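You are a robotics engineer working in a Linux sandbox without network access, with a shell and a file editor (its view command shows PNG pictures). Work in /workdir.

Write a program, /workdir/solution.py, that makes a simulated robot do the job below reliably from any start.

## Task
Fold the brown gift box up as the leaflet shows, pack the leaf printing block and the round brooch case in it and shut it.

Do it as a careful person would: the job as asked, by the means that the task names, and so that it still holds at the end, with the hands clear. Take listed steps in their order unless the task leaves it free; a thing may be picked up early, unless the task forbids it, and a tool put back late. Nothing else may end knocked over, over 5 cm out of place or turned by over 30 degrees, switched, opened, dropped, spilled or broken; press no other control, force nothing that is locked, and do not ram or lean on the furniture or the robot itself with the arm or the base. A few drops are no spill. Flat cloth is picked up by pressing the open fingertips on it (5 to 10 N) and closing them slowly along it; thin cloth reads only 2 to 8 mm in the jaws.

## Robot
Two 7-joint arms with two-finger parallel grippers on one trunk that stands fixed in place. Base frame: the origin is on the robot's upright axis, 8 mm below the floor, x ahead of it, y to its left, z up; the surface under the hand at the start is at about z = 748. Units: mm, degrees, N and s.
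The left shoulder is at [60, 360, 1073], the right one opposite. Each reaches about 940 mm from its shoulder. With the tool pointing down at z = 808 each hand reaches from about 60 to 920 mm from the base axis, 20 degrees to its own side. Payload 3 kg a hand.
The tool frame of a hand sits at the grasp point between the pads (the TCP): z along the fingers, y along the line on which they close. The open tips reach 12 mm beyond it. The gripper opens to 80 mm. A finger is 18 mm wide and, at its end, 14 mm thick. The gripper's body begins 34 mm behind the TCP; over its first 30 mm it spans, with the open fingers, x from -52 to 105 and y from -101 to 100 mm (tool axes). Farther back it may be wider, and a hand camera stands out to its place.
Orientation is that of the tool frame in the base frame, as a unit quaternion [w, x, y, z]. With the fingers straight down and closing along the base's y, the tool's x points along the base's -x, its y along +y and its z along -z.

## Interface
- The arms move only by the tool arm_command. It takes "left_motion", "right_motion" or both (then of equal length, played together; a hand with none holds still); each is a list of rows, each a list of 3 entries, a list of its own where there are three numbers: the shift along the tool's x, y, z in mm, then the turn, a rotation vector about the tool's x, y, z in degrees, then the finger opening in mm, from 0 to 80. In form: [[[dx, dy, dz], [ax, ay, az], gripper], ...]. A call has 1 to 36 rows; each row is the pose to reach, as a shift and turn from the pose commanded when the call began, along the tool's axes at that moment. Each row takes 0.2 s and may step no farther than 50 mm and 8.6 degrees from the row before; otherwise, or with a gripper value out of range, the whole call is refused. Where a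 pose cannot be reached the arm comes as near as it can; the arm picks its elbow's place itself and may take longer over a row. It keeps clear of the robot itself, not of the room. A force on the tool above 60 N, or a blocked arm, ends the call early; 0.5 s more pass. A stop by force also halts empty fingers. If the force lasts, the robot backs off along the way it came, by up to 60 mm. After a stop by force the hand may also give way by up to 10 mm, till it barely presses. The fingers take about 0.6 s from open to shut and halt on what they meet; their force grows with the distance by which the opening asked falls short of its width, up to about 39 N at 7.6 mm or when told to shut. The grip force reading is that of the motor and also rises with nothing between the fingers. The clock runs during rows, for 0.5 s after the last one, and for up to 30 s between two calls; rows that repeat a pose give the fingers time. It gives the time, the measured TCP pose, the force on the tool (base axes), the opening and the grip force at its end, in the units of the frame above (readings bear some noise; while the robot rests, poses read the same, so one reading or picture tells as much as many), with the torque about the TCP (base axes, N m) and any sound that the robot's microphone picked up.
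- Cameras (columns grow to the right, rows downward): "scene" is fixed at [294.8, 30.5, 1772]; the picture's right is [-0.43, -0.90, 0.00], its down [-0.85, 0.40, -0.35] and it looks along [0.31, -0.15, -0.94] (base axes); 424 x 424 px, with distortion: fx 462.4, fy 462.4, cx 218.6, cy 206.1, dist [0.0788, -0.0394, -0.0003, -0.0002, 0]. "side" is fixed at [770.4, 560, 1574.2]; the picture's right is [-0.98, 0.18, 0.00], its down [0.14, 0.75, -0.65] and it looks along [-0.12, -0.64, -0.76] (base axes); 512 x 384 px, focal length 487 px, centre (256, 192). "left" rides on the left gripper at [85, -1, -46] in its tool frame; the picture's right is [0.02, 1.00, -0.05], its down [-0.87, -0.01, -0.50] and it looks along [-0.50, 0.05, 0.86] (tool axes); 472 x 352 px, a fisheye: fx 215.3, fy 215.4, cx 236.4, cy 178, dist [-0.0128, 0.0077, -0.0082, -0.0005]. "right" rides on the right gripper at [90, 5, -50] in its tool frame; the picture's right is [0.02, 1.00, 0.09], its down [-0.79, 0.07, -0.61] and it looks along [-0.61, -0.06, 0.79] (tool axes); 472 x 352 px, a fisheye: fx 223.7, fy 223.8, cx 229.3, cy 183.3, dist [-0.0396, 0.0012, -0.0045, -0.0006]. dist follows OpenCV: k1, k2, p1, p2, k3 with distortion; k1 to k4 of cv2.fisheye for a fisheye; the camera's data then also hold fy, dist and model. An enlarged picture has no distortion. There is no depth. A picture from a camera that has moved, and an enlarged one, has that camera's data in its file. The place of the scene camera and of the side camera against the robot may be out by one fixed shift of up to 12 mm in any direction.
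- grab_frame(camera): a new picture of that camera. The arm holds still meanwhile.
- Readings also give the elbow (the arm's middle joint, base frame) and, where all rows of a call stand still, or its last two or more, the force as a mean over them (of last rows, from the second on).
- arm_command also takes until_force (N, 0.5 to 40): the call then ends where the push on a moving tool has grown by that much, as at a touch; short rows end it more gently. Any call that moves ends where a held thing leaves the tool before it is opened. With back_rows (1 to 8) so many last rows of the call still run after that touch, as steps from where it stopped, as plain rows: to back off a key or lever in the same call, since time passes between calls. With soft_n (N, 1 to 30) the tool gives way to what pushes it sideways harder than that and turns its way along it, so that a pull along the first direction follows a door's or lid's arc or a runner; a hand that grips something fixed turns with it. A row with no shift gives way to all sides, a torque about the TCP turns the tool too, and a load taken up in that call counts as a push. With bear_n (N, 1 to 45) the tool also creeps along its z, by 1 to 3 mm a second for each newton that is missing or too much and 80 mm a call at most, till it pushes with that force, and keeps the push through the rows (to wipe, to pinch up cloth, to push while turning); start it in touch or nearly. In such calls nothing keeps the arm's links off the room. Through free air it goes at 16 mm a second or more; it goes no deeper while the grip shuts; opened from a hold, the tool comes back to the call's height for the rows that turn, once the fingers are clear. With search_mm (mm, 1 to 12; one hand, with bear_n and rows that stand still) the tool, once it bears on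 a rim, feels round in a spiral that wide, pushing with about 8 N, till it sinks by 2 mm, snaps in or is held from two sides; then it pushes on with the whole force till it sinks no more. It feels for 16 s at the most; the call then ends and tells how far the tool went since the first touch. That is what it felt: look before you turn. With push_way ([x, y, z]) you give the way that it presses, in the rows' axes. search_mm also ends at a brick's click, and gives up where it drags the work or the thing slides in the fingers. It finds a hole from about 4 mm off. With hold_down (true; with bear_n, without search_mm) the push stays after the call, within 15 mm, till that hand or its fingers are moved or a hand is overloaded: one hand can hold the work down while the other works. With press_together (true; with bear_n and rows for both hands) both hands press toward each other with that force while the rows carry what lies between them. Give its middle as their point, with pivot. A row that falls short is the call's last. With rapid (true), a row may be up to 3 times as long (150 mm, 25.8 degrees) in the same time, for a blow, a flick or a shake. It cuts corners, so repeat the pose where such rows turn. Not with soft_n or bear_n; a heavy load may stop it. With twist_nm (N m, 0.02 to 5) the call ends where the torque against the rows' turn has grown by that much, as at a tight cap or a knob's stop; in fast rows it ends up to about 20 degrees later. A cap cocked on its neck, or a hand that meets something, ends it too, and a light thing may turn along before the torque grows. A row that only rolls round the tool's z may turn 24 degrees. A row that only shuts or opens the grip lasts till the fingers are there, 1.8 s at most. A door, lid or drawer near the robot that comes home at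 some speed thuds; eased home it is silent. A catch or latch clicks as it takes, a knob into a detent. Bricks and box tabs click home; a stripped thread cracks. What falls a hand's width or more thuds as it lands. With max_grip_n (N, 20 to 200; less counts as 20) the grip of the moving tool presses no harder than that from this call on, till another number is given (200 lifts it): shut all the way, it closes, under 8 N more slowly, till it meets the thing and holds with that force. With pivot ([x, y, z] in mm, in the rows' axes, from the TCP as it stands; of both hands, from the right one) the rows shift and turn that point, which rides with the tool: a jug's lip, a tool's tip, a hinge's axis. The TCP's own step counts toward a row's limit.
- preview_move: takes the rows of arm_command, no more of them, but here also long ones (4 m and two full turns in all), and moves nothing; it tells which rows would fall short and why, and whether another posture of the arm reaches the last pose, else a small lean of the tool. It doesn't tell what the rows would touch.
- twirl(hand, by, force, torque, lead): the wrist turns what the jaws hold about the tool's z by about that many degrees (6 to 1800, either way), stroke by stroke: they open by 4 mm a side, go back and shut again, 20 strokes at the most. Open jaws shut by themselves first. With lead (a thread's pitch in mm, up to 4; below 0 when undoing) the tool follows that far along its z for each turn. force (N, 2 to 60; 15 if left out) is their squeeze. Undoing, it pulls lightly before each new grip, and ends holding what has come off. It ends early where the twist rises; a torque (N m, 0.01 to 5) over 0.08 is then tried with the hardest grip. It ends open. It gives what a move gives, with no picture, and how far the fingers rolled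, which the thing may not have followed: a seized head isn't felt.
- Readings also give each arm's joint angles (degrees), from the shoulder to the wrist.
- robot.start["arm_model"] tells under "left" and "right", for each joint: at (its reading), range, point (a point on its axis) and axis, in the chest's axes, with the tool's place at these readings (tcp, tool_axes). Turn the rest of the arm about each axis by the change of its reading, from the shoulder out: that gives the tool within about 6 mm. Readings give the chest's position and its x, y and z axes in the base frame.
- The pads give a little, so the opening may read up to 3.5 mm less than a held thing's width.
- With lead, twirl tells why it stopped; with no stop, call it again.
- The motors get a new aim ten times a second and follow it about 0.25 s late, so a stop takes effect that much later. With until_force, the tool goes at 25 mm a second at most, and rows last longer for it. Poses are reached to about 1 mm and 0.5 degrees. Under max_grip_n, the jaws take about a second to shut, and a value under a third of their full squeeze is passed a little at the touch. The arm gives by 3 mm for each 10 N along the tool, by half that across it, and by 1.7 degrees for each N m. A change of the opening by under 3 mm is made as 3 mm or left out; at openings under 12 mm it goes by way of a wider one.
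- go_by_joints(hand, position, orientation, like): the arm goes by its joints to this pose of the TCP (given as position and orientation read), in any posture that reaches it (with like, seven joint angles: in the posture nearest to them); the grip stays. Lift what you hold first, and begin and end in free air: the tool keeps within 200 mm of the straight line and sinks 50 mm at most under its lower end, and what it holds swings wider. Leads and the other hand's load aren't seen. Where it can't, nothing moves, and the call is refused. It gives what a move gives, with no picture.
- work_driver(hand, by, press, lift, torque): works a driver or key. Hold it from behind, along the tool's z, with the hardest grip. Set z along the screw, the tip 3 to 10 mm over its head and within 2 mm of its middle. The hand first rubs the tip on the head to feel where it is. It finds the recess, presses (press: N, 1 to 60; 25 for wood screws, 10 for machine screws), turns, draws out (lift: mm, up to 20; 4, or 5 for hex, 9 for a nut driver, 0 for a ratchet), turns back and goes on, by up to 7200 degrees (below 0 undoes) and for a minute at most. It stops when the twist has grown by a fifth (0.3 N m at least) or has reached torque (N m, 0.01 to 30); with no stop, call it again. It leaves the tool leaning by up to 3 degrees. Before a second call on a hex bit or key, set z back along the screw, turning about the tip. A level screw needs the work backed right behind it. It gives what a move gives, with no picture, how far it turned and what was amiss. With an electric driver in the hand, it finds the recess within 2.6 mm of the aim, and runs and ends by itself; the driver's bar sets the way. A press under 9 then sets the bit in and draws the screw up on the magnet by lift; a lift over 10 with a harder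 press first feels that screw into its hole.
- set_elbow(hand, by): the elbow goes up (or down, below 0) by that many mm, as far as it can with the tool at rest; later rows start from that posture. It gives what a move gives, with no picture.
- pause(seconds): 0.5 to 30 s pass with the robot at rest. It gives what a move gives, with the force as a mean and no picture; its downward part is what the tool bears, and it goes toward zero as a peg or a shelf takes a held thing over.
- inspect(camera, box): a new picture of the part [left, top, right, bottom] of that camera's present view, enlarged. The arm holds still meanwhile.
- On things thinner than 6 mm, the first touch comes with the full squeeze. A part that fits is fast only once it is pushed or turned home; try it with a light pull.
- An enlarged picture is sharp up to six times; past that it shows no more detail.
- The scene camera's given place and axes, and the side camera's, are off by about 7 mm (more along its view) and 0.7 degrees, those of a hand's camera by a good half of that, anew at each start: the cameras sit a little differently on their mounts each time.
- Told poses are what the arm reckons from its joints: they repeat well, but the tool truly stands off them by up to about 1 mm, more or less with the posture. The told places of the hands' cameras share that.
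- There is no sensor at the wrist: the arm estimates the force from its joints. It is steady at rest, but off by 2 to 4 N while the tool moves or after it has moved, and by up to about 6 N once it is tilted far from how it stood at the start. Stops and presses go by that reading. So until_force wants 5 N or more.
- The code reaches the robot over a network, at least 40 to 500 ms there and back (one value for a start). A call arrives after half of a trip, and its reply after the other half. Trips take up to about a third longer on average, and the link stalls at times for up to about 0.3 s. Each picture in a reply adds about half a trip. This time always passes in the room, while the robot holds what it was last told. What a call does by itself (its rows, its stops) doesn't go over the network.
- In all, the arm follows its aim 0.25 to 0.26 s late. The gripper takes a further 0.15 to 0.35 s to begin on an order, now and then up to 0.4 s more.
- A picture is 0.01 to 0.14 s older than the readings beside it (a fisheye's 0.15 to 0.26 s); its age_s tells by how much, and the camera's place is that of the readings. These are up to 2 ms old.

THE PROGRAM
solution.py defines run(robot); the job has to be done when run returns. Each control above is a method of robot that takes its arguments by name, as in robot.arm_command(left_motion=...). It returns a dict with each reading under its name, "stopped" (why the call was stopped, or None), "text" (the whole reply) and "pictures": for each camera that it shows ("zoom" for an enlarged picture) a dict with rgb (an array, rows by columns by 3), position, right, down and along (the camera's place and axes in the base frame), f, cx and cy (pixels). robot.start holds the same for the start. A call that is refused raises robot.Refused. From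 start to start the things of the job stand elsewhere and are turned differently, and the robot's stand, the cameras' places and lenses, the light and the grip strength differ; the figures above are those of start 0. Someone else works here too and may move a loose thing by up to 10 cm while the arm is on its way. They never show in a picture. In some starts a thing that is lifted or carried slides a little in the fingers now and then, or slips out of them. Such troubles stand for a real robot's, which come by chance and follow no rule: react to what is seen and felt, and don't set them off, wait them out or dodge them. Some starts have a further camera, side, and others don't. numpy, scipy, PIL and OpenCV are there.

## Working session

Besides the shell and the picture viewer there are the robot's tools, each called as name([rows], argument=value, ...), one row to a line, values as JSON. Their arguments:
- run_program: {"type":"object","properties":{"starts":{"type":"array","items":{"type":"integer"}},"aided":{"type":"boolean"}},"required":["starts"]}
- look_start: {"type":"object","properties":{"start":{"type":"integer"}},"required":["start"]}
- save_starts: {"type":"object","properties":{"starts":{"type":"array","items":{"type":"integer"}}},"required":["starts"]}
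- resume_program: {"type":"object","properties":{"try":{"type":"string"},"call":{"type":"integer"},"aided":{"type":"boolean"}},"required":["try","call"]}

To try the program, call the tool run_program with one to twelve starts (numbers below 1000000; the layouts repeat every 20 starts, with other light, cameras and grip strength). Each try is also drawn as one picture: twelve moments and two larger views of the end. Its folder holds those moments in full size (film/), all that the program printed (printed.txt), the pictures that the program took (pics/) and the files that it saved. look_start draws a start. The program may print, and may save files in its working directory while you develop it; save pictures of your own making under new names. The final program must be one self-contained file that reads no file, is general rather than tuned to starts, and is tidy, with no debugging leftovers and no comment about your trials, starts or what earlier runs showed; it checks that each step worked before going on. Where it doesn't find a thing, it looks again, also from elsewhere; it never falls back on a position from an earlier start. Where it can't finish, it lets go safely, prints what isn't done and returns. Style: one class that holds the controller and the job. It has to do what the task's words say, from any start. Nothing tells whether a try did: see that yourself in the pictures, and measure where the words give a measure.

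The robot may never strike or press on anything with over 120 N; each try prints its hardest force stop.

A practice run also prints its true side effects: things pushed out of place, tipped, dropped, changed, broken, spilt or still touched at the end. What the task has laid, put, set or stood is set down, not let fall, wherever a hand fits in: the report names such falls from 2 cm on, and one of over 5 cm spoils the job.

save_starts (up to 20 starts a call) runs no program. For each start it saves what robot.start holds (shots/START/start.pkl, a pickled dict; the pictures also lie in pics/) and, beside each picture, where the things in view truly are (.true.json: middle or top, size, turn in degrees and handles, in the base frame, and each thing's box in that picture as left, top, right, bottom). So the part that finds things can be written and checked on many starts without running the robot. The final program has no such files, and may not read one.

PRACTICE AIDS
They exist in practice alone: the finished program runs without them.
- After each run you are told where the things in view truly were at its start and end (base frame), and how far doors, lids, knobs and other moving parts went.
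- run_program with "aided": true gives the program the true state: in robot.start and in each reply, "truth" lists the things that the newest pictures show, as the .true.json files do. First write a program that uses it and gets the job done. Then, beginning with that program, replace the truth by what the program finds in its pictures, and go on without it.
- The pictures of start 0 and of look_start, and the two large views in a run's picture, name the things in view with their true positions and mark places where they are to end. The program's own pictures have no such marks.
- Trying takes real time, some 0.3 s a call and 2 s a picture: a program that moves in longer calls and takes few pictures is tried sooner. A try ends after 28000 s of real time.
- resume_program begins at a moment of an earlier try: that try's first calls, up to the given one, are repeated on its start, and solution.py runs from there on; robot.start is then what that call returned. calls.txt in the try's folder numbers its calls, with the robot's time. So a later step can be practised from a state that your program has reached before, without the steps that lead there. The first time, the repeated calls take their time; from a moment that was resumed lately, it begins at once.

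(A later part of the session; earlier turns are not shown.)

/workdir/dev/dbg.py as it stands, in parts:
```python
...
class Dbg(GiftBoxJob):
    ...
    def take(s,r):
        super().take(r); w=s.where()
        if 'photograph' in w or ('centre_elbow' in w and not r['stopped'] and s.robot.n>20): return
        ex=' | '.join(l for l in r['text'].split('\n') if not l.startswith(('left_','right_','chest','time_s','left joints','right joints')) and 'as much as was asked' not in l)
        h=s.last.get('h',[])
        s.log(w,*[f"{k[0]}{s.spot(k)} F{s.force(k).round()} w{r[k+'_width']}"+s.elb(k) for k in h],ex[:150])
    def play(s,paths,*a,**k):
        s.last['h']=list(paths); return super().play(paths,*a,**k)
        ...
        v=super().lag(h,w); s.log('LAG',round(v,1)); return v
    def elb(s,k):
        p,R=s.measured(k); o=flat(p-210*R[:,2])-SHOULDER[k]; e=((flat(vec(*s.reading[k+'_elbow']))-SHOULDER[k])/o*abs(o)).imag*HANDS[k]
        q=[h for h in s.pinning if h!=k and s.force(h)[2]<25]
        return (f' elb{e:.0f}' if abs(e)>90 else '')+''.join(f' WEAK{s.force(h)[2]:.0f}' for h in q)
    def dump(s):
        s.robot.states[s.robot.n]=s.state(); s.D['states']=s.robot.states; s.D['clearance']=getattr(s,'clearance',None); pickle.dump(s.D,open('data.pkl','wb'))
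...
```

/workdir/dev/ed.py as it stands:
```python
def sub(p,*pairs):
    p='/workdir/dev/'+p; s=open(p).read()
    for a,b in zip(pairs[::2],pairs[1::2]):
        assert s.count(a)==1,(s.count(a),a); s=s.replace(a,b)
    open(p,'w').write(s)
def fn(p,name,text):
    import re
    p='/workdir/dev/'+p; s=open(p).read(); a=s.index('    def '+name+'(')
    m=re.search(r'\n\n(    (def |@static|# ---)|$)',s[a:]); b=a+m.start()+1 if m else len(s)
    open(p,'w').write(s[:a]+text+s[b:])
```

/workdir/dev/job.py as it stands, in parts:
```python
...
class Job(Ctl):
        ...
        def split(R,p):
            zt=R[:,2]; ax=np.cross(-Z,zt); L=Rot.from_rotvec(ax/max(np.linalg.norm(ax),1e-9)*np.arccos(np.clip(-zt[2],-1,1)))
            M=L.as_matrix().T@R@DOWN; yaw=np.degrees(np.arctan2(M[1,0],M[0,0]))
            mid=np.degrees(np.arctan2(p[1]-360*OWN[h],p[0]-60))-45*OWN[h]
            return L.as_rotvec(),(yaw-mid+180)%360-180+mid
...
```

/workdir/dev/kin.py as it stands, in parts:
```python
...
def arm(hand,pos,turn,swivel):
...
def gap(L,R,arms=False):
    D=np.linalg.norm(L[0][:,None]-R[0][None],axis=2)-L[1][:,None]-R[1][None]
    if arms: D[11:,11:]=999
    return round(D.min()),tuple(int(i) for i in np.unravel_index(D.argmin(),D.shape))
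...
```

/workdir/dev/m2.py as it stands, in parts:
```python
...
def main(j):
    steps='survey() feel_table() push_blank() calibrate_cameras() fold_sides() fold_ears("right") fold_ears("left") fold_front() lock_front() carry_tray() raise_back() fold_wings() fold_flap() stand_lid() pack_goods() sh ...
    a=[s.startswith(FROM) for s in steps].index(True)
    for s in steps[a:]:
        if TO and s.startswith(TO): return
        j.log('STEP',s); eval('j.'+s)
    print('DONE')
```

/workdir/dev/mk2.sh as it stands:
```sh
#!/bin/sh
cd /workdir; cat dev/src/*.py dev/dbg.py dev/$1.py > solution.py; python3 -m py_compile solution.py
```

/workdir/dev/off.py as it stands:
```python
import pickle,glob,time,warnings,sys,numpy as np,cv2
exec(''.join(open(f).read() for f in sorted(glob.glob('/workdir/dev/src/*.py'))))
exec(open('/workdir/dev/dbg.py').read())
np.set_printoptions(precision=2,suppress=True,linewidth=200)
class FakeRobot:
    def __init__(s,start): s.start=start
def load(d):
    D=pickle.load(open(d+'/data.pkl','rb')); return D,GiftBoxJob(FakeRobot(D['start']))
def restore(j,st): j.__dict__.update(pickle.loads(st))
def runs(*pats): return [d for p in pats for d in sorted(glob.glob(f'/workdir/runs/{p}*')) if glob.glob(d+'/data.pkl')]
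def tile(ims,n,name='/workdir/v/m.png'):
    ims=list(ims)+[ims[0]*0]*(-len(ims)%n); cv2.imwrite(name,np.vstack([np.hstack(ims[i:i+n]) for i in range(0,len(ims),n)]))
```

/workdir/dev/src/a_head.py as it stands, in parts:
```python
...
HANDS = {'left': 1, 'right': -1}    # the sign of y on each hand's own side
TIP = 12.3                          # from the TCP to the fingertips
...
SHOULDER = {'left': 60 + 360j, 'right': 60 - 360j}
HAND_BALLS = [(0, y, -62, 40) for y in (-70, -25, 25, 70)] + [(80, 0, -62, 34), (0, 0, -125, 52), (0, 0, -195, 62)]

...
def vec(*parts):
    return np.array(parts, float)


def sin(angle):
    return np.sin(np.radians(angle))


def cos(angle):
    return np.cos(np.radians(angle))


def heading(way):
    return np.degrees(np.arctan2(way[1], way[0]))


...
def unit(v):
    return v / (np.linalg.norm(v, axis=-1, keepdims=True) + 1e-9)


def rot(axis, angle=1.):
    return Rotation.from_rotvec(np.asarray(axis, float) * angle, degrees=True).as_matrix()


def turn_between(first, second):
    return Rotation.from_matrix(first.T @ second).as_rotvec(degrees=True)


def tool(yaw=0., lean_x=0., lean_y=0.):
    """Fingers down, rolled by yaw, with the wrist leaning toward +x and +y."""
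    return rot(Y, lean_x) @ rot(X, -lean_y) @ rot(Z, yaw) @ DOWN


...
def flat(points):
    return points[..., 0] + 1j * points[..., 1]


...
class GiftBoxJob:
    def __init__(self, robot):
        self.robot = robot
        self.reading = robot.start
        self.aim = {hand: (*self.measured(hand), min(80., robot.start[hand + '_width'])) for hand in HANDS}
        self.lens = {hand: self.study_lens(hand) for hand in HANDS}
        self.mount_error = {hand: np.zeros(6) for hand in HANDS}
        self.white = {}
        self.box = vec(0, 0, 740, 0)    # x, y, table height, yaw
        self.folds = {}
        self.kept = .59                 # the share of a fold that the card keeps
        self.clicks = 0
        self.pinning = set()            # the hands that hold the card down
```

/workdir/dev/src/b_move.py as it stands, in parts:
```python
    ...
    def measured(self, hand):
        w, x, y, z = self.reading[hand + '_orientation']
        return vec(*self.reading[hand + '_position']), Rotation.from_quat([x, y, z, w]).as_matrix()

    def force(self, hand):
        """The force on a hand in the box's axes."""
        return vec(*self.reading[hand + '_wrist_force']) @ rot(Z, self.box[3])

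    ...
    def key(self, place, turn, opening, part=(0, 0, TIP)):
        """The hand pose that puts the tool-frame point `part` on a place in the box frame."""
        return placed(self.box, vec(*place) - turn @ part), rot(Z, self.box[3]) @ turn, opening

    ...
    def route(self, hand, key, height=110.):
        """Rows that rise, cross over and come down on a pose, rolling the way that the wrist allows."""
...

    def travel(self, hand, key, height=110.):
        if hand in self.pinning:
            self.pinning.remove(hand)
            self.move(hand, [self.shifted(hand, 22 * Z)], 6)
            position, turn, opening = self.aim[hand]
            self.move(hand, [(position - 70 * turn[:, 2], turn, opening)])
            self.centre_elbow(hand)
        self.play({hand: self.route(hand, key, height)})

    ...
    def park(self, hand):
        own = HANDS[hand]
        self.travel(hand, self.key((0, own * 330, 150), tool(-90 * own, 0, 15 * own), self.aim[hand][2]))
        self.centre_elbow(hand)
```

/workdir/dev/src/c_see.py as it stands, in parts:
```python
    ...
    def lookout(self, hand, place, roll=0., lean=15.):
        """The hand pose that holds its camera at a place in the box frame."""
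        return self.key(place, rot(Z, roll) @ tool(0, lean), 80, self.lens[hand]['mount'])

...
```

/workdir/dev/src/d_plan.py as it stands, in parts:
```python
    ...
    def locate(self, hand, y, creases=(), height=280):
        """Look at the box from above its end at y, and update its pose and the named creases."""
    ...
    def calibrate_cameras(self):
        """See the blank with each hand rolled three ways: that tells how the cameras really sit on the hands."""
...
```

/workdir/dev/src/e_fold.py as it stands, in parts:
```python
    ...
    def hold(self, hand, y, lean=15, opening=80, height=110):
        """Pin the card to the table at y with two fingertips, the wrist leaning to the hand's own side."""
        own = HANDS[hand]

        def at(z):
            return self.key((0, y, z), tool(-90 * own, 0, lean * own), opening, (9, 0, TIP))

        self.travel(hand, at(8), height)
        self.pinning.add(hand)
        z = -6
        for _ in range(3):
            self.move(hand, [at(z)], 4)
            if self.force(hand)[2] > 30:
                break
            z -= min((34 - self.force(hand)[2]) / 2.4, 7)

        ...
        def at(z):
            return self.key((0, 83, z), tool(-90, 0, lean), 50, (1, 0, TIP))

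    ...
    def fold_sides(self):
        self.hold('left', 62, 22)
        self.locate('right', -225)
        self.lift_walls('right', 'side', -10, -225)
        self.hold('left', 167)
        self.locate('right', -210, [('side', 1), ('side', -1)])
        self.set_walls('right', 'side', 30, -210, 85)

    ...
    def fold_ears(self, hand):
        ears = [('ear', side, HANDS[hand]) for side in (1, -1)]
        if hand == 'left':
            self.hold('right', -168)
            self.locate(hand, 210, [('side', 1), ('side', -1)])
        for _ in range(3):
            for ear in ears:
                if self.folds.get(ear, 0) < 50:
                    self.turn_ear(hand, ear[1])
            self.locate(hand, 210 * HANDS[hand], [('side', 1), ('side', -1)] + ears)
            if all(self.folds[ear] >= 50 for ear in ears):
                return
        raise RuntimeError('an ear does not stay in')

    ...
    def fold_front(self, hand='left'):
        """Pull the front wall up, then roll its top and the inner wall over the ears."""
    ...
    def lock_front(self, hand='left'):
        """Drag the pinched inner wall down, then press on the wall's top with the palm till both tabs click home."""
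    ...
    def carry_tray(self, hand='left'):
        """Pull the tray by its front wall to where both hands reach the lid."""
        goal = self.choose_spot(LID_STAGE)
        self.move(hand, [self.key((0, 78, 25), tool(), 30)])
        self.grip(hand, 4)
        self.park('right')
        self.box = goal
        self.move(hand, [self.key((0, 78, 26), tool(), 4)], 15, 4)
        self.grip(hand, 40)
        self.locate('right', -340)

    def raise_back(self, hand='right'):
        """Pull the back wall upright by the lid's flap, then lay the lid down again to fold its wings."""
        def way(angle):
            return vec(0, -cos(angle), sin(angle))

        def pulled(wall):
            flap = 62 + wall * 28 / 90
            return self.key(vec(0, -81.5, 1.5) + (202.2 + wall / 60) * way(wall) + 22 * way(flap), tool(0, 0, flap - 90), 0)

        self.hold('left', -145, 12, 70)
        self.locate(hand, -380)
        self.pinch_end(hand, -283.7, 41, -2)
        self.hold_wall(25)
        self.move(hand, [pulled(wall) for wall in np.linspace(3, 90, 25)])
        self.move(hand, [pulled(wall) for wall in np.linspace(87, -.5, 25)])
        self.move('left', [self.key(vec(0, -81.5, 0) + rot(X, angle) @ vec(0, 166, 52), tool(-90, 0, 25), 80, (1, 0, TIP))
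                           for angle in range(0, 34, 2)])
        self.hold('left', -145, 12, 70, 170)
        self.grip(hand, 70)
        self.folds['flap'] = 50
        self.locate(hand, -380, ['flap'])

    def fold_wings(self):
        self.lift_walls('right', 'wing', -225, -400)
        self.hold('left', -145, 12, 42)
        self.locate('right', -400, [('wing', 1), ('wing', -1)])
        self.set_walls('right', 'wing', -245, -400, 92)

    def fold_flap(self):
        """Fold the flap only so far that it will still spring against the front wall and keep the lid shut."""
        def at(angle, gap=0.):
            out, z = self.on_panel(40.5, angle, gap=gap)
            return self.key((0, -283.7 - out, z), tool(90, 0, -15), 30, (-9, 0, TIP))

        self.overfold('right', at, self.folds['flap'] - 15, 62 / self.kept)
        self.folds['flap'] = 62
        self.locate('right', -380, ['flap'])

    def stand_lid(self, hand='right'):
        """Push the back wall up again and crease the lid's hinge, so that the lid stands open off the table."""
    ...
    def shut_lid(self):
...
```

View /workdir/v/m.png

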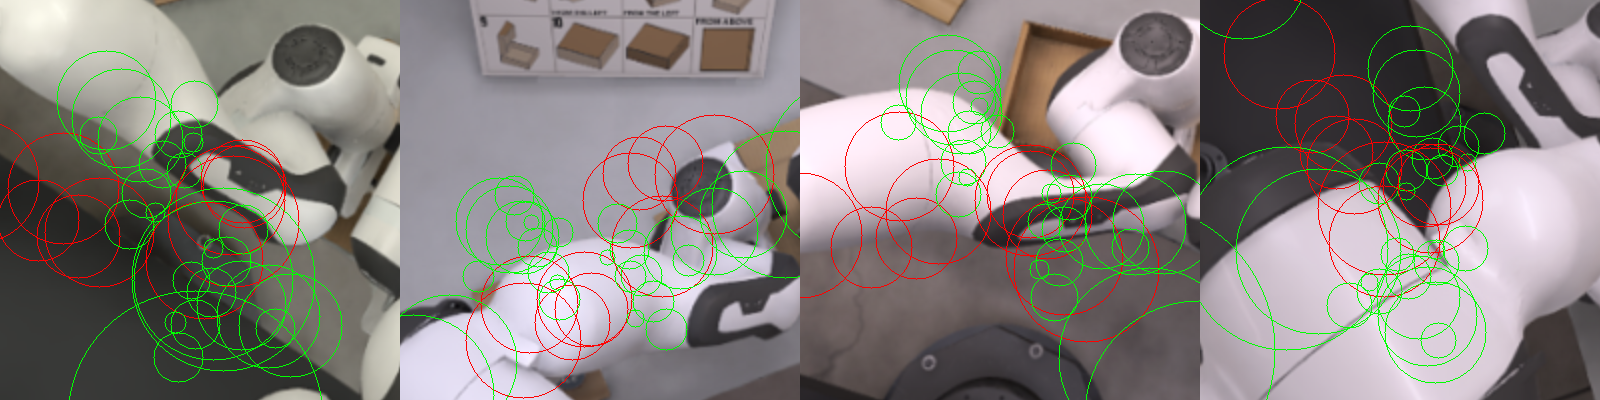

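```bash
cd /workdir && cat > dev/t9.py <<'E'
__name__='x'; exec(open('/workdir/dev/kin.py').read())
D,j=load(runs('047_start27')[0])
def hold(h,y,lean): o=HANDS[h]; return j.key((0,y,3),tool(-90*o,0,lean*o),80,(9,0,TIP))[:2]
def pad(x,y,z,lean): s=np.sign(x); return j.key((x,y,z),tool(90,0,-lean),80,(9,-40*s,TIP))[:2]
for name,boxes,L,R in (('side',[(418,-275,3),(360,-330,15),(620,-190,15),(500,-100,0),(450,-200,-8)],lambda:hold('left',62,22),lambda s:pad(126*s,-10,0,22)),
    ('wing',[(576,-27,4),(480,-25,0),(420,-150,8),(380,-130,15),(640,-60,10)],lambda:hold('left',-145,12),lambda s:pad(113*s,-225,0,22))):
  for b in boxes:
    j.box=vec(b[0],b[1],740,b[2]); print(name,b)
    for sl in (0,25,50):
        A=arm('left',*L(),sl); print('  L',sl,'j5 %d j6 %d j7 %d:'%(A[2]['j5'],A[2]['j6'],A[2]['j7']),end=' ')
        for sr in (0,20,40,60):
            B=arm('right',*R(-1),sr); print(gap(A,B,True)[0],end='/'); print(gap(A,arm('right',*R(1),sr),True)[0],'(%d,%d,%d)'%(B[2]['j5'],B[2]['j6'],B[2]['j7']) if sl==0 else '',end='  ')
        print()
E
python3 dev/t9.py
```

```text
side (418, -275, 3)
  L 0 j5 -45 j6 131 j7 -24: -6/48 (94,123,-124)  5/29 (100,141,-139)  77/72 (-92,128,9)  77/82 (-97,110,6)  
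  L 25 j5 41 j6 132 j7 38: 30/48   43/29   82/82   82/82   
  L 50 j5 76 j6 115 j7 55: 30/48   43/29   82/82   82/82   
side (360, -330, 15)
  L 0 j5 -24 j6 138 j7 14: 41/50 (79,123,-137)  30/29 (35,141,-107)  82/66 (-81,120,-29)  82/82 (-90,101,-27)  
  L 25 j5 61 j6 128 j7 75: 41/50   30/29   82/66   82/82   
  L 50 j5 86 j6 111 j7 82: 41/50   30/29   82/66   82/82   
side (620, -190, 15)
  L 0 j5 -34 j6 124 j7 -18: -14/29 (49,115,-91)  -1/33 (7,125,-62)  62/54 (-42,118,-27)  82/68 (-66,103,-13)  
  L 25 j5 25 j6 125 j7 20: 45/29   76/33   82/54   82/73   
  L 50 j5 63 j6 112 j7 39: 45/29   82/33   82/54   82/73   
side (500, -100, 0)
  L 0 j5 -61 j6 127 j7 -58: -80/6 (90,128,-94)  -44/-18 (134,139,-152)  34/42 (-88,130,41)  34/66 (-97,113,39)  
  L 25 j5 27 j6 136 j7 6: 36/28   49/53   82/82   82/82   
  L 50 j5 73 j6 118 j7 34: 41/28   49/53   82/82   82/82   
side (450, -200, -8)
  L 0 j5 -52 j6 125 j7 -48: -51/29 (109,127,-113)  31/3 (165,143,168)  42/74 (-109,131,55)  42/82 (-109,113,44)  
  L 25 j5 21 j6 132 j7 3: 28/35   79/36   82/82   82/82   
  L 50 j5 67 j6 116 j7 30: 28/35   79/36   82/82   82/82   
wing (576, -27, 4)
  L 0 j5 -13 j6 110 j7 -7: -13/-2 (59,119,-93)  -11/6 (13,132,-61)  65/44 (-51,123,-14)  65/65 (-73,107,-2)  
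  L 25 j5 25 j6 108 j7 14: 13/-2   32/6   65/44   65/65   
  L 50 j5 57 j6 97 j7 26: 13/-2   58/6   65/44   65/65   
wing (480, -25, 0)
  L 0 j5 -18 j6 120 j7 -9: -6/6 (85,124,-109)  -6/4 (78,141,-110)  65/65 (-81,129,13)  65/65 (-92,111,15)  
  L 25 j5 34 j6 117 j7 24: -2/6   -2/4   65/65   65/65   
  L 50 j5 66 j6 103 j7 39: -2/6   -2/4   65/65   65/65   
wing (420, -150, 8)
  L 0 j5 -8 j6 112 j7 15: -3/16 (63,120,-119)  23/-3 (5,135,-78)  65/31 (-63,120,-29)  65/55 (-79,103,-21)  
  L 25 j5 31 j6 109 j7 36: -3/16   35/-3   65/31   65/55   
  L 50 j5 61 j6 97 j7 48: -3/16   35/-3   65/31   65/55   
wing (380, -130, 15)
  L 0 j5 -6 j6 118 j7 24: -2/16 (61,120,-121)  36/-3 (0,134,-77)  65/28 (-63,119,-33)  65/51 (-79,101,-25)  
  L 25 j5 38 j6 113 j7 50: -2/16   36/-3   65/28   65/51   
  L 50 j5 68 j6 99 j7 62: -2/16   36/-3   65/28   65/51   
wing (640, -60, 10)
  L 0 j5 -8 j6 86 j7 2: 0/-3 (41,110,-87)  7/2 (4,118,-62)  49/19 (-35,112,-35)  65/36 (-60,99,-21)  
  L 25 j5 18 j6 85 j7 8: 10/-3   19/2   60/19   65/36   
  L 50 j5 45 j6 83 j7 12: 18/-3   28/2   65/19   65/36   
```

```bash
cd /workdir && python3 - <<'E'
exec(open('dev/ed.py').read())
fn('src/b_move.py','centre_elbow','''    def arm_chain(self, hand, joints):
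        """For these joint angles, a point on each joint's axis followed by the TCP, and the tool's orientation."""
        model = self.robot.start['arm_model'][hand]
        turn, shift, points = np.eye(3), vec(*self.robot.start['chest position']), []
        for point, axis, change in zip(model['point'], model['axis'], np.subtract(joints, model['at'])):
            points.append(turn @ point + shift)
            turn = turn @ rot(axis, change)
            shift = points[-1] - turn @ point
        return points + [turn @ model['tcp'] + shift], turn @ np.transpose(model['tool_axes'])

    def swing_elbow(self, hand):
        """Take up the present aim afresh, with the elbow swung outward as far as the work in hand needs it."""
        def misses(joints):
            points, reached = self.arm_chain(hand, joints)
            along, upper = unit(points[5] - points[0]), points[3] - points[0]
            aside = unit(np.cross(Z, along))
            swing = HANDS[hand] * heading((upper @ np.cross(along, aside), upper @ aside))
            return np.r_[points[7] - position, 3 * turn_between(reached, turn), swing - self.elbows[hand], joints[2] / 50]

        position, turn, _ = self.aim[hand]
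        low, high = np.transpose(self.robot.start['arm_model'][hand]['range'])
        seed = vec(-HANDS[hand] * np.angle(flat(position) - SHOULDER[hand], True) - self.elbows[hand], 30, self.elbows[hand],
                   130, -self.elbows[hand], 90, np.clip(self.reading[hand + '_joint angles'][6], -160, 70))
        like = least_squares(misses, seed, bounds=(low, high)).x
        self.take(self.robot.go_by_joints(hand=hand, position=position.tolist(), like=like.tolist(),
                                          orientation=np.roll(Rotation.from_matrix(turn).as_quat(), 1).tolist()))
''')
import glob
for f in glob.glob('dev/src/*.py')+['dev/dbg.py']:
    s=open(f).read(); open(f,'w').write(s.replace('centre_elbow','swing_elbow'))
sub('src/a_head.py',"        self.pinning = set() ","        self.elbows = dict.fromkeys(HANDS, 0)\n        self.pinning = set() ")
s=open('dev/dbg.py').read()
a=s.index("    def elb(s,k):"); b=s.index("    def dump(s):")
s=s[:a]+'''    def balls(s,k):
        P,R=s.arm_chain(k,s.reading[k+'_joint angles']); zt=R[:,2]; W,O,E,S=P[5],P[6],P[3],P[0]
        u=unit(O-W); n=unit(np.cross(u,zt))*-HANDS[k]; f=rot(unit(np.cross(E-S,W-S)),12.13)@unit(W-E)
        B=[(W+n*80,52),(W+n*20,55),(W+n*95-f*55,38),(W+n*85-f*110,36),(W+n*50-f*170,52),(W-f*230,58),(W-f*320,60),(E,75),(O-zt*35,48),(O+zt*10,50),(O+zt*70,45)]
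        B+=[(P[7]+R@vec(*p),r) for *p,r in [(0,y,-60,27) for y in (-75,-37,0,37,75)]+[(-35,0,-80,20),(87,0,-58,22)]]
        al=unit(W-S); sd=unit(np.cross(Z,al))
        return np.array([b[0] for b in B]),np.array([b[1] for b in B]),HANDS[k]*heading(((E-S)@np.cross(al,sd),(E-S)@sd))
    def elb(s,k):
        L,R=s.balls('left'),s.balls('right'); D=np.linalg.norm(L[0][:,None]-R[0][None],axis=2)-L[1][:,None]-R[1][None]; D[11:,11:]=999
        A=L if k=='left' else R; sw=A[2]; J=s.reading[k+'_joint angles']; low=(A[0][:8,2]-A[1][:8]).min()-s.box[2]
        lo,hi=np.transpose(s.robot.start['arm_model'][k]['range']); m=np.minimum(J-lo,hi-J)
        q=[h for h in s.pinning if h!=k and s.force(h)[2]<25]
        return ((f' sw{sw:.0f}' if abs(sw-s.elbows[k])>15 else '')+(f' GAP{D.min():.0f}' if D.min()<25 else '')+(f' LOW{low:.0f}' if low<50 else '')
          +(f' LIM{m.argmin()+1}:{J[m.argmin()]:.0f}' if m.min()<8 else '')+''.join(f' WEAK{s.force(h)[2]:.0f}' for h in q))
'''+s[b:]
s=s.replace("'time_s','left joints'","'time_s','hardest press','stops so far','left joints'")
open('dev/dbg.py','w').write(s)
E
cat > dev/m5.py <<'E'
RESUME=None
def main(j):
    def show(t,h):
        L,R=j.balls('left'),j.balls('right'); D=np.linalg.norm(L[0][:,None]-R[0][None],axis=2)-L[1][:,None]-R[1][None]; D[11:,11:]=999
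        print(t,h[0],round(j.balls(h)[2]),np.round(j.reading[h+'_joint angles']).astype(int).tolist(),round(D.min()),f"{j.reading['time_s']:.0f}s")
    for b,yh,lh,yw,eye in (((418,-275,3),62,22,-10,-225),((480,-25,0),-145,12,-225,-400)):
        j.box=vec(b[0],b[1],790,b[2]); j.elbows=dict(left=28,right=50)
        j.travel('right',j.lookout('right',(0,eye,280),90,-5)); show('look','right'); j.swing_elbow('right'); show('sw','right')
        k=lambda z:j.key((0,yh,z),tool(-90,0,lh),80,(9,0,TIP))
        j.travel('left',k(100)); show('up','left'); j.swing_elbow('left'); show('sw','left'); j.travel('left',k(3)); show('hold','left')
        for s in (1,-1):
            j.travel('right',j.key((126*s,yw,3),tool(90,0,-22),80,(9,-40*s,TIP))); show('pad','right')
        j.travel('right',j.lookout('right',(0,eye,280),90,-5)); show('look','right')
        j.park('left')
E
dev/mk2.sh m5
```

```text
(no output)
```

run_program(starts=[27], aided=true)

```text
start 27: the program ran to its end; ended at 67 s after 20 calls; force stops 0; side effects: none; picture: runs/048_start27/film.png
truly, at the start (base frame, mm): brown gift box middle [420.0, -101.0, 745.0], turned -144.0 degrees; leaf printing block middle [483.0, 124.0, 765.0], turned -161.0 degrees; brown gift box inside top [421.0, -103.0, 747.0], turned -144.0 degrees; round brooch case middle [558.0, 225.0, 764.0], turned 123.0 degrees; goods board middle [528.0, 159.0, 750.0], turned 139.0 degrees; brown gift box left back ear middle [564.0, -128.0, 745.0], turned to 0.0 degrees (shut 90.0, open 0.0); brown gift box left lid wing middle [617.0, -219.0, 745.0], turned to 0.0 degrees (shut 90.0, open 0.0); brown gift box back wall middle [482.0, -188.0, 745.0], turned to -0.0 degrees (shut 90.0, open 0.0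); brown gift box lid middle [541.0, -270.0, 745.0], turned to 0.0 degrees (shut 90.0, open 0.0); brown gift box left side middle [502.0, -42.0, 745.0], turned to -0.0 degrees (shut 90.0, open 0.0); brown gift box left front ear middle [440.0, 45.0, 745.0], turned to -0.0 degrees (shut 90.0, open 0.0); brown gift box right back ear middle [400.0, -246.0, 745.0], turned to 0.0 degrees (shut 90.0, open 0.0); brown gift box right lid wing middle [469.0, -325.0, 745.0], turned to 0.0 degrees (shut 90.0, open 0.0); gift box leaflet middle [850.0, -107.0, 876.0], turned -78.0 degrees; brown gift box lid flap middle [597.0, -348.0, 745.0], turned to 0.0 degrees (shut 90.0, open 0.0); brown gift box inner wall middle [326.0, 30.0, 745.0], turned to 0.0 degrees (shut 90.0, open 0.0)
truly, at the end (base frame, mm): brown gift box middle [420.0, -101.0, 745.0], turned -144.0 degrees; leaf printing block middle [483.0, 124.0, 765.0], turned -161.0 degrees; brown gift box inside top [421.0, -103.0, 747.0], turned -144.0 degrees; round brooch case middle [558.0, 225.0, 764.0], turned 123.0 degrees; goods board middle [528.0, 159.0, 750.0], turned 139.0 degrees; brown gift box right lid wing middle [469.0, -325.0, 745.0], turned to 0.0 degrees (shut 90.0, open 0.0); brown gift box lid middle [541.0, -270.0, 745.0], turned to 0.0 degrees (shut 90.0, open 0.0); brown gift box lid flap middle [597.0, -348.0, 745.0], turned to 0.0 degrees (shut 90.0, open 0.0); brown gift box right back ear middle [400.0, -246.0, 745.0], turned to 0.0 degrees (shut 90.0, open 0.0); brown gift box back wall middle [482.0, -188.0, 745.0], turned to -0.0 degrees (shut 90.0, open 0.0); brown gift box left lid wing middle [617.0, -219.0, 745.0], turned to 0.0 degrees (shut 90.0, open 0.0); brown gift box left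 front ear middle [440.0, 45.0, 745.0], turned to -0.0 degrees (shut 90.0, open 0.0); brown gift box left back ear middle [564.0, -128.0, 745.0], turned to 0.0 degrees (shut 90.0, open 0.0); brown gift box right side middle [338.0, -160.0, 745.0], turned to -0.0 degrees (shut 90.0, open 0.0); brown gift box inner wall middle [326.0, 30.0, 745.0], turned to 0.0 degrees (shut 90.0, open 0.0); brown gift box wall top middle [342.0, 8.0, 745.0], turned to -0.0 degrees (shut 90.0, open 0.0)
truly, parts that move: brown gift box left back ear turns from 90 (shut) to 0 (open) degrees: 0 at the start, 0 to 0 on the way, 0 at the end; brown gift box left lid wing turns from 90 (shut) to 0 (open) degrees: 0 at the start, 0 to 0 on the way, 0 at the end; brown gift box back wall turns from 90 (shut) to 0 (open) degrees: -0 at the start, -0 to -0 on the way, -0 at the end; brown gift box lid turns from 90 (shut) to 0 (open) degrees: 0 at the start, 0 to 0 on the way, 0 at the end; brown gift box left side turns from 90 (shut) to 0 (open) degrees: -0 at the start, -0 to -0 on the way, -0 at the end; brown gift box left front ear turns from 90 (shut) to 0 (open) degrees: -0 at the start, -0 to -0 on the way, -0 at the end; brown gift box right back ear turns from 90 (shut) to 0 (open) degrees: 0 at the start, 0 to 0 on the way, 0 at the end; brown gift box right lid wing turns from 90 (shut) to 0 (open) degrees: 0 at the start, 0 to 0 on the way, 0 at the end
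look r 13 [13, -30, -22, 153, -7, 57, -95] 451 4s
sw r 47 [51, -51, -56, 150, -39, 69, -70] 497 6s
up l 7 [44, 28, 15, 113, 12, 21, -42] 141 12s
sw l 27 [12, 39, 46, 111, -33, 25, -12] 140 14s
hold l 26 [21, 48, 35, 108, -39, 16, -8] 185 16s
pad r 41 [111, -46, -118, 143, -46, 26, -63] 31 19s
pad r 0 [126, 0, -110, 169, 75, 22, -150] 30 24s
look r -35 [119, 42, -132, 150, 38, 68, -132] 185 28s
look r -36 [118, 38, -121, 142, 40, 66, -118] 268 35s
sw r 47 [72, -47, -65, 142, -41, 66, -56] 327 39s
up l 33 [6, 44, 51, 103, -37, 43, -18] 96 42s
sw l 27 [11, 40, 45, 103, -30, 40, -22] 96 44s
hold l 27 [17, 49, 37, 101, -36, 32, -20] 132 46s
pad r 48 [119, -56, -118, 131, -52, 32, -53] 27 48s
pad r 36 [105, -38, -118, 160, -62, 14, -44] 27 52s
look r 45 [71, -46, -64, 143, -39, 65, -57] 132 55s
```

```bash
cd /workdir && cat > dev/sim.py <<'E'
__name__='x'; exec(open('/workdir/dev/kin.py').read())
def fk(j,h,q):
    m=j.robot.start['arm_model'][h]; turn,shift=np.eye(3),vec(0,0,1073); P=[];A=[]
    for p,a,c in zip(m['point'],m['axis'],np.subtract(q,m['at'])):
        P.append(turn@p+shift); A.append(turn@a); turn=turn@rot(a,c); shift=P[-1]-turn@p
    t=turn@m['tcp']+shift; A=np.array(A)
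    return t,turn@np.transpose(m['tool_axes']),np.c_[np.cross(A,t-np.array(P))/1000,A].T
def follow(j,h,q,rows,w=np.ones(7),cb=None):
    q=np.array(q,float)
    for p,R,_ in rows:
        for k in (.25,.33,.5,1,1):
            t,r,J=fk(j,h,q); e=np.r_[(p-t)/1000,r@np.radians(turn_between(r,R))]
            q+=np.degrees(w*np.linalg.lstsq(J*w,e*k,rcond=None)[0])
        if cb: cb(q)
    return q
def balls(j,h,q):
    j.reading={h+'_joint angles':q}; return Dbg.balls(j,h)
E
cat > dev/t10.py <<'E'
exec(open('/workdir/dev/sim.py').read())
D,j=load(runs('048')[0])
for b,yw,eye,Q,QL in (((418,-275,3),-10,-225,[[51,-51,-56,150,-39,69,-70],[111,-46,-118,143,-46,26,-63],[126,0,-110,169,75,22,-150],[119,42,-132,150,38,68,-132]],[21,48,35,108,-39,16,-8]),
  ((480,-25,0),-225,-400,[[72,-47,-65,142,-41,66,-56],[119,-56,-118,131,-52,32,-53],[105,-38,-118,160,-62,14,-44],[71,-46,-64,143,-39,65,-57]],[17,49,37,101,-36,32,-20])):
    j.box=vec(b[0],b[1],790,b[2]); look=j.lookout('right',(0,eye,280),90,-5); j.aim['right']=look
    for i,k in enumerate([j.key((126*s,yw,3),tool(90,0,-22),80,(9,-40*s,TIP)) for s in (1,-1)]+[look]):
        q=follow(j,'right',Q[i],j.route('right',k)); j.aim['right']=k; print(q.round(),Q[i+1],gap(balls(j,'left',QL),balls(j,'right',Q[i+1]),True))
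E
python3 dev/t10.py
```

```text
[ 111.  -46. -118.  143.  -46.   26.  -63.] [111, -46, -118, 143, -46, 26, -63] (28, (10, 15))
[  91.  -29. -113.  172.  -51.    9.  -64.] [126, 0, -110, 169, 75, 22, -150] (29, (10, 11))
[ 119.   42. -132.  150.   38.   68. -132.] [119, 42, -132, 150, 38, 68, -132] (183, (8, 10))
[ 118.  -56. -118.  131.  -53.   32.  -53.] [119, -56, -118, 131, -52, 32, -53] (14, (10, 15))
[ 106.  -38. -118.  160.  -62.   14.  -44.] [105, -38, -118, 160, -62, 14, -44] (30, (10, 11))
[ 71. -45. -64. 143. -39.  65. -57.] [71, -46, -64, 143, -39, 65, -57] (122, (8, 10))
```

```bash
cd /workdir; python3 - <<'E'
exec(open('dev/ed.py').read())
sub('dbg.py',"W,O,E,S=P[5],P[6],P[3],P[0]","W,O,E,S=P[5],P[7]-207.4*zt,P[3],P[0]")
E
cat > dev/fake.py <<'E'
exec(open('/workdir/dev/sim.py').read())
import collections,math
def rot(axis,angle=1.):
    x,y,z=(float(a)*angle*math.pi/180 for a in axis); t=math.sqrt(x*x+y*y+z*z)
    if t<1e-12: return np.eye(3)
    x/=t;y/=t;z/=t;c=math.cos(t);s=math.sin(t);C=1-c
    return np.array([[c+x*x*C,x*y*C-z*s,x*z*C+y*s],[x*y*C+z*s,c+y*y*C,y*z*C-x*s],[x*z*C-y*s,y*z*C+x*s,c+z*z*C]])
ST=pickle.load(open('/workdir/shots/0/start.pkl','rb'))
class Fake:
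    Refused=KeyError
    def __init__(s):
        s.start=ST; s.q={h:vec(*ST[h+'_joint angles']) for h in HANDS}; s.cmd={}; s.stat=collections.OrderedDict(); s.w=dict.fromkeys(HANDS,80)
    def note(s,hs,dev=0):
        j=s.j; keep=j.reading; L,R=(balls(j,h,s.q[h]) for h in HANDS); j.reading=keep; g=gap(L,R,True)
        st=s.stat.setdefault(s.where,[(999,),(999,),0]); st[0]=min(st[0],g); st[2]=max(st[2],round(dev))
        for h in hs:
            lo,hi=np.transpose(ST['arm_model'][h]['range']); m=np.minimum(s.q[h]-lo,hi-s.q[h]); st[1]=min(st[1],(round(m.min()),h[0]+str(m.argmin()+1)))
    def here(s):
        f=sys._getframe(); w=[]
        while f:
            n=f.f_code.co_name
            if hasattr(GiftBoxJob,n) and n not in ('play','move'): w.append(n)
            f=f.f_back
        s.where=w[-1]+'/'+'/'.join(w[:-1][:2][::-1])
    def reply(s):
        r=dict(ST,text='',stopped=None)
        for h in HANDS:
            p,R=s.cmd.get(h) or fk(s.j,h,s.q[h])[:2]; r[h+'_position']=p; r[h+'_orientation']=np.roll(Rotation.from_matrix(R).as_quat(),1); r[h+'_joint angles']=s.q[h].copy(); r[h+'_wrist_force']=[0,0,35]; r[h+'_width']=50
        return r
    def pause(s,seconds): return s.reply()
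    def arm_command(s,**k):
        s.here(); M={h:k[h+'_motion'] for h in HANDS if h+'_motion' in k}; base={h:s.j.aim[h] for h in M}
        for i in range(len(next(iter(M.values())))):
            for h in M:
                p,R,_=base[h]; d,a,_=M[h][i]; s.cmd[h]=(p+R@d,R@rot(a)); s.q[h]=follow(s.j,h,s.q[h],[(*s.cmd[h],0)])
            s.note(M)
        return s.reply()
    def go_by_joints(s,hand,position,orientation,like):
        s.here(); R=Rotation.from_quat(np.roll(orientation,-1)).as_matrix(); a=s.q[hand]; p0=fk(s.j,hand,a)[0]; b=follow(s.j,hand,like,[(vec(*position),R,0)]); s.cmd[hand]=(vec(*position),R)
        for t in np.linspace(0,1,7)[1:]: s.q[hand]=a+(b-a)*t; s.note([hand],np.linalg.norm(fk(s.j,hand,s.q[hand])[0]-p0-t*(position-p0)))
        return s.reply()
class Kin(GiftBoxJob):
    def photograph(s,h): return None
    def fit(s,*a,**k): return {'all':1}
    def guess_folds(s,*a): pass
    def lag(s,*a): return 4
def trial(tray,lid,cls=Kin,G=30,LM=6):
    r=Fake(); j=r.j=cls(r); j.clicks=2; j.choose_spot=lambda st:vec(*lid[:2],740,lid[2])
    steps=[]
    if tray: j.box=vec(*tray[:2],740,tray[2]); steps+='calibrate_cameras() fold_sides() fold_ears("right") fold_ears("left") fold_front() lock_front()'.split()
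    else: j.box=vec(*lid[:2],740,lid[2]); j.park('right'); j.travel('left',j.key((0,78,25),tool(),30)); j.swing_elbow('left'); r.stat.clear()
    if lid: steps+='carry_tray() raise_back() fold_wings() fold_flap() stand_lid() locate("left",110,(),330) shut_lid()'.split()
    for st in steps: eval('j.'+st)
    print(tray,lid,'mingap',min(v[0][0] for v in r.stat.values()))
    out=[f"{k}"+(f" G{v[0][0]}{v[0][1]}" if v[0][0]<G else '')+(f" {v[1][1]}:{v[1][0]}" if v[1][0]<LM else '')+(f" dev{v[2]}" if v[2]>45 else '') for k,v in r.stat.items() if v[0][0]<G or v[1][0]<LM or v[2]>45]
    if out: print('    ',' | '.join(out).replace(', ',','))
TR=[(360,-330,15),(418,-275,3),(437,-232,8),(620,-190,15),(500,-100,0),(540,-200,-8)]
LD=[(380,-130,15),(420,-100,4),(430,20,0),(640,-60,10),(495,-28,0),(576,-27,4)]
E
cat > dev/t11.py <<'E'
exec(open('/workdir/dev/fake.py').read())
k=int(sys.argv[1])
for t,l in list(zip(TR,LD))[k::2]: trial(t,l)
E
python3 - <<'E'
exec(open('/workdir/dev/ed.py').read())
sub('src/e_fold.py',"""        self.travel(hand, at(8), height)
        self.pinning.add(hand)
""","""        self.elbows[hand] = ELBOWS_OUT[hand]
        self.travel(hand, at(8), height, True)
        self.pinning.add(hand)
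""","""        self.hold('left', 62, 22)
""","""        self.hold('left', 62, 22)
        self.elbows['right'] = ELBOWS_OUT['right']
""","""        if hand == 'left':
            self.hold('right', -168)
            self.locate(hand, 210, [('side', 1), ('side', -1)])
""","""        if hand == 'left':
            self.hold('right', -168)
        self.elbows[hand] = 0
        self.locate(hand, 210 * HANDS[hand], [('side', 1), ('side', -1)])
""","""        self.park('right')
        self.box = goal""","""        self.elbows['right'] = 0
        self.park('right')
        self.box = goal""","""        self.folds['flap'] = 50
""","""        self.folds['flap'] = 50
        self.elbows[hand] = ELBOWS_OUT[hand]
""","""        self.folds['flap'] = 62
""","""        self.folds['flap'] = 62
        self.elbows['right'] = 0
""")
sub('src/a_head.py',"HAND_BALLS =","ELBOWS_OUT = {'left': 28, 'right': 60}    # swung out this far, the forearms clear each other when the hands work side by side\nHAND_BALLS =")
sub('src/b_move.py',"def travel(self, hand, key, height=110.):","def travel(self, hand, key, height=110., swing=False):",
"""            self.swing_elbow(hand)
        self.play({hand: self.route(hand, key, height)})
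""","""        elif swing:
            self.swing_elbow(hand)
        self.play({hand: self.route(hand, key, height)})
""")
E
time (python3 dev/t11.py 0 > /tmp/a & python3 dev/t11.py 1 > /tmp/b; wait; cat /tmp/a /tmp/b)
```

```text
(360, -330, 15) (380, -130, 15) mingap 7
     calibrate_cameras/travel r4:-3 | calibrate_cameras/park/travel r4:-2 | fold_sides/travel/swing_elbow dev62 | fold_sides/hold/travel l1:-39 | fold_sides/hold l1:-39 | fold_sides/locate/travel r4:0 | fold_sides/locate/swing_elbow dev206 | fold_sides/lift_edge/travel r4:0 | fold_sides/lift_wall/lift_edge r4:4 | fold_sides/lift_walls/lift_wall r4:0 | fold_sides/overfold/travel r4:0 | fold_sides/fold_wall/overfold r4:2 | fold_ears/locate/travel l1:-30 | fold_ears/locate/swing_elbow l1:0 dev261 | fold_ears/turn_ear/travel r4:-5 | fold_ears/turn_ear r4:-2 | fold_ears/turn_ear/grip r4:2 | fold_ears/travel/swing_elbow dev219 | carry_tray/park/swing_elbow dev152 | raise_back/travel/swing_elbow dev63 | raise_back/locate/swing_elbow G18(9,16) dev177 | raise_back/lift_edge/travel G29(9,0) | raise_back/pinch_end/lift_edge G15(8,0) | raise_back/pinch_end G13(9,0) | fold_flap/locate/swing_elbow G7(8,0) dev204 | shut_lid/hold_wall/travel l6:-8 | shut_lid/roll_lid/hold_wall l6:-9 | shut_lid/roll_lid l6:-11 | shut_lid/park/travel l4:-1 | shut_lid/park/swing_elbow l4:-2 dev225 | shut_lid/locate/travel l6:-32 | shut_lid/locate/swing_elbow l6:-12 dev180
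(437, -232, 8) (430, 20, 0) mingap 32
     calibrate_cameras/travel r4:-3 | calibrate_cameras/park/travel r4:-3 | fold_sides/travel/swing_elbow dev62 | fold_sides/hold/travel l1:-34 | fold_sides/hold l1:-34 | fold_sides/locate/swing_elbow dev192 | fold_sides/lift_edge/travel r4:5 | fold_ears/locate/travel l1:-25 | fold_ears/locate/swing_elbow dev209 | fold_ears/turn_ear/travel r4:2 | fold_ears/travel/swing_elbow dev209 | carry_tray/park/swing_elbow dev172 | raise_back/travel/swing_elbow dev68 | fold_flap/locate/swing_elbow dev217 | locate/swing_elbow dev172
(500, -100, 0) (495, -28, 0) mingap 34
     fold_sides/travel/swing_elbow dev82 | fold_sides/locate/swing_elbow dev174 | fold_ears/locate/swing_elbow dev194 | fold_ears/travel/swing_elbow dev194 | carry_tray/park/swing_elbow dev192 | raise_back/travel/swing_elbow dev61 | raise_back/locate/swing_elbow dev149 | fold_flap/locate/swing_elbow dev199
(418, -275, 3) (420, -100, 4) mingap 20
     calibrate_cameras/travel r4:-4 | calibrate_cameras/park/travel r4:-4 | fold_sides/travel/swing_elbow dev86 | fold_sides/locate/travel r4:2 | fold_sides/locate/swing_elbow dev200 | fold_sides/lift_edge/travel r4:1 | fold_sides/overfold/travel r4:2 | fold_ears/locate/travel r4:5 | fold_ears/locate/swing_elbow dev217 | fold_ears/turn_ear/travel r4:-2 | fold_ears/turn_ear r4:2 | fold_ears/travel/swing_elbow dev217 | carry_tray/park/swing_elbow dev173 | raise_back/travel/swing_elbow dev68 | raise_back/locate/swing_elbow G28(10,11) dev173 | raise_back/pinch_end G20(9,0) | fold_flap/locate/swing_elbow G25(9,16) dev212 | shut_lid/park/swing_elbow dev192
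(620, -190, 15) (640, -60, 10) mingap 25
     calibrate_cameras/travel l1:-3342 | calibrate_cameras/park/travel l1:-3312 | calibrate_cameras/park/swing_elbow l1:-2723 dev800 | fold_sides/travel/swing_elbow dev64 | fold_sides/locate/swing_elbow dev141 | fold_ears/locate/swing_elbow dev148 | fold_ears/travel/swing_elbow dev148 | carry_tray/park/swing_elbow dev126 | raise_back/travel/swing_elbow dev57 | raise_back/hold/travel l4:-21 | raise_back/hold l4:-32 | raise_back/locate/swing_elbow dev123 | fold_wings/hold/travel l4:-27 | fold_flap/locate/swing_elbow G25(9,16) dev134 | stand_lid/hold_wall/travel l4:-71 | stand_lid/hold_wall l4:-67 | locate/travel l4:-73 | locate/swing_elbow l4:-20 dev145
(540, -200, -8) (576, -27, 4) mingap 28
     fold_sides/travel/swing_elbow dev50 | fold_sides/locate/swing_elbow dev174 | fold_ears/locate/swing_elbow dev193 | fold_ears/travel/swing_elbow dev193 | carry_tray/park/swing_elbow dev186 | raise_back/travel/swing_elbow dev66 | raise_back/locate/swing_elbow G29(9,16) dev142 | fold_flap/locate/swing_elbow G28(9,16) dev168
real	0m17.851s
user	0m33.833s
sys	0m0.264s
```

```bash
cd /workdir && python3 - <<'E'
exec(open('/workdir/dev/ed.py').read())
fn('src/b_move.py','swing_elbow','''    def swing_elbow(self, hand, wanted=0):
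        """Take up the present aim afresh, with the elbow that many degrees outward from straight up."""
        def swing(points):
            along, upper = unit(points[5] - points[0]), points[3] - points[0]
            aside = unit(np.cross(Z, along))
            return HANDS[hand] * heading((upper @ np.cross(along, aside), upper @ aside))

        def misses(guess):
            points, reached = self.arm_chain(hand, guess)
            return np.r_[points[7] - position, 3 * turn_between(reached, turn), swing(points) - step, (guess - joints) / 50]

        position, turn, _ = self.aim[hand]
        joints = vec(*self.reading[hand + '_joint angles'])
        now = swing(self.arm_chain(hand, joints)[0])
        for step in np.linspace(wanted, now, int(abs(wanted - now) / 15 + .75), endpoint=False)[::-1]:
            if step == 0:
                out = flat(position - 210 * turn[:, 2]) - SHOULDER[hand]
                joints[:3] = -HANDS[hand] * np.angle(out, True), (abs(out) - 430) / 5.5, 0
            joints = least_squares(misses, joints).x
            self.take(self.robot.go_by_joints(hand=hand, position=position.tolist(), like=joints.tolist(),
                                              orientation=np.roll(Rotation.from_matrix(turn).as_quat(), 1).tolist()))
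''')
sub('src/b_move.py',"def travel(self, hand, key, height=110., swing=False):","def travel(self, hand, key, height=110.):",
"""        elif swing:
            self.swing_elbow(hand)
""","""            self.swing_elbow(hand)
""")
sub('src/e_fold.py',"""        self.elbows[hand] = ELBOWS_OUT[hand]
        self.travel(hand, at(8), height, True)
""","""        position, turn, _ = at(8)
        self.travel(hand, (position - 95 * turn[:, 2], turn, opening), height)
        self.swing_elbow(hand, 30)
        self.travel(hand, at(8), 0)
""","""        self.elbows['right'] = ELBOWS_OUT['right']
""","","""        self.elbows[hand] = 0
        self.locate(hand, 210 * HANDS[hand], [""","""            self.locate(hand, 210, [""","""        self.elbows['right'] = 0
        self.park('right')
""","""        self.park('right')
""","ELBOWS_OUT[hand]","52")
sub('src/a_head.py',"ELBOWS_OUT = {'left': 28, 'right': 60}    # swung out this far, the forearms clear each other when the hands work side by side\n","")
sub('src/d_plan.py',"self.swing_elbow(hand)","self.swing_elbow(hand, self.elbows[hand])")
sub('fake.py',"(640,-60,10)","(610,-50,10)")
E
cat > dev/fk.sh <<'E'
cd /workdir; python3 dev/t11.py 0 > /tmp/a & python3 dev/t11.py 1 > /tmp/b; wait; cat /tmp/a /tmp/b
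E
sh dev/fk.sh
```

```text
(360, -330, 15) (380, -130, 15) mingap 12
     calibrate_cameras/travel r4:-3 | calibrate_cameras/park/travel r4:-2 | fold_sides/locate/travel r4:-4 | fold_sides/lift_edge/travel r4:-4 | fold_sides/lift_wall/lift_edge r4:2 | fold_sides/lift_walls/lift_wall r4:-3 | fold_sides/overfold/travel r4:-4 | fold_sides/fold_wall/overfold r4:1 | fold_ears/turn_ear/travel r4:-5 | fold_ears/turn_ear r4:-1 | fold_ears/turn_ear/grip r4:2 | fold_ears/locate/travel r4:-1 | raise_back/lift_edge/travel G26(9,0) | raise_back/pinch_end/lift_edge G12(8,0) | raise_back/pinch_end G13(9,0) | locate/travel l6:-37 | locate/swing_elbow l7:-40 | shut_lid/hold_wall/travel l7:-40 | shut_lid/roll_lid/hold_wall l5:-5 | shut_lid/roll_lid l5:-7 | shut_lid/park/travel l7:-40 | shut_lid/locate/travel l7:-40
(437, -232, 8) (430, 20, 0) mingap -3
     calibrate_cameras/travel r4:-3 | calibrate_cameras/park/travel r4:-3 | fold_sides/locate/travel r4:4 | fold_sides/lift_edge/travel r4:3 | fold_sides/overfold/travel r4:4 | fold_ears/turn_ear/travel r4:2 | raise_back/ G-3(0,15) | fold_wings/lift_edge/travel r4:5 | fold_wings/overfold/travel r4:5
(500, -100, 0) (495, -28, 0) mingap 21
     raise_back/ G21(0,15)
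(418, -275, 3) (420, -100, 4) mingap 17
     calibrate_cameras/travel r4:-4 | calibrate_cameras/park/travel r4:-4 | fold_sides/locate/travel r4:-1 | fold_sides/lift_edge/travel r4:-1 | fold_sides/overfold/travel r4:-2 | fold_ears/turn_ear/travel r4:-2 | fold_ears/turn_ear r4:2 | fold_ears/locate/travel r4:5 | carry_tray/travel/swing_elbow dev47 | raise_back/pinch_end G17(9,0)
(620, -190, 15) (610, -50, 10) mingap 18
     calibrate_cameras/travel l1:-3342 | calibrate_cameras/park/travel l1:-3312 | calibrate_cameras/park/swing_elbow l6:-3159 dev1094 | fold_sides/hold/travel l6:-3165 | fold_sides/hold/swing_elbow l6:-3162 | fold_sides/hold l6:-3166 | fold_sides/travel/swing_elbow l6:-3163 dev583 | fold_ears/turn_ear/travel l6:-3532 | fold_ears/turn_ear l6:-3532 | fold_ears/turn_ear/grip l6:-3525 | fold_ears/locate/travel l6:-3543 | fold_ears/travel/swing_elbow l6:-3544 dev1130 | fold_front/locate/travel l6:-3515 | fold_front/lift_edge/travel l6:-3536 | fold_front/pinch_end/lift_edge l6:-3536 | fold_front/pinch_end l6:-3556 | fold_front/pinch_end/grip l6:-3556 | fold_front/ l6:-3556 | fold_front/grip l6:-3534 | lock_front/ l6:-3521 | carry_tray/ l6:-3532 | carry_tray/grip l6:-3532 | raise_back/hold/travel l6:-3543 | raise_back/hold/swing_elbow l6:-3521 | raise_back/hold l6:-3520 | raise_back/pinch_end/lift_edge G18(8,0) | raise_back/pinch_end G20(9,0) | raise_back/hold_wall/travel l6:-3551 | raise_back/travel/swing_elbow l6:-3534 dev1541 | raise_back/hold_wall l6:-3553 | raise_back/ l6:-3552 | fold_wings/hold/travel l6:-3521 | fold_wings/travel/swing_elbow l6:-3521 | fold_wings/hold/swing_elbow l6:-3521 | fold_wings/hold l6:-3520 | stand_lid/hold_wall/travel l6:-3554 | stand_lid/travel/swing_elbow l6:-3521 | stand_lid/hold_wall l6:-3555 | locate/travel l6:-3555 | locate/travel/swing_elbow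 l6:-3546 | locate/swing_elbow l6:-3508 | shut_lid/hold_wall/travel l6:-3551 | shut_lid/roll_lid/hold_wall l6:-3552 | shut_lid/roll_lid l6:-3551 | shut_lid/park/travel l6:-3535 | shut_lid/locate/travel l6:-3546
(540, -200, -8) (576, -27, 4) mingap 25
     fold_sides/lift_edge/travel G26(0,0) | fold_sides/lift_wall/lift_edge G25(0,0) | raise_back/pinch_end G29(9,0)
```

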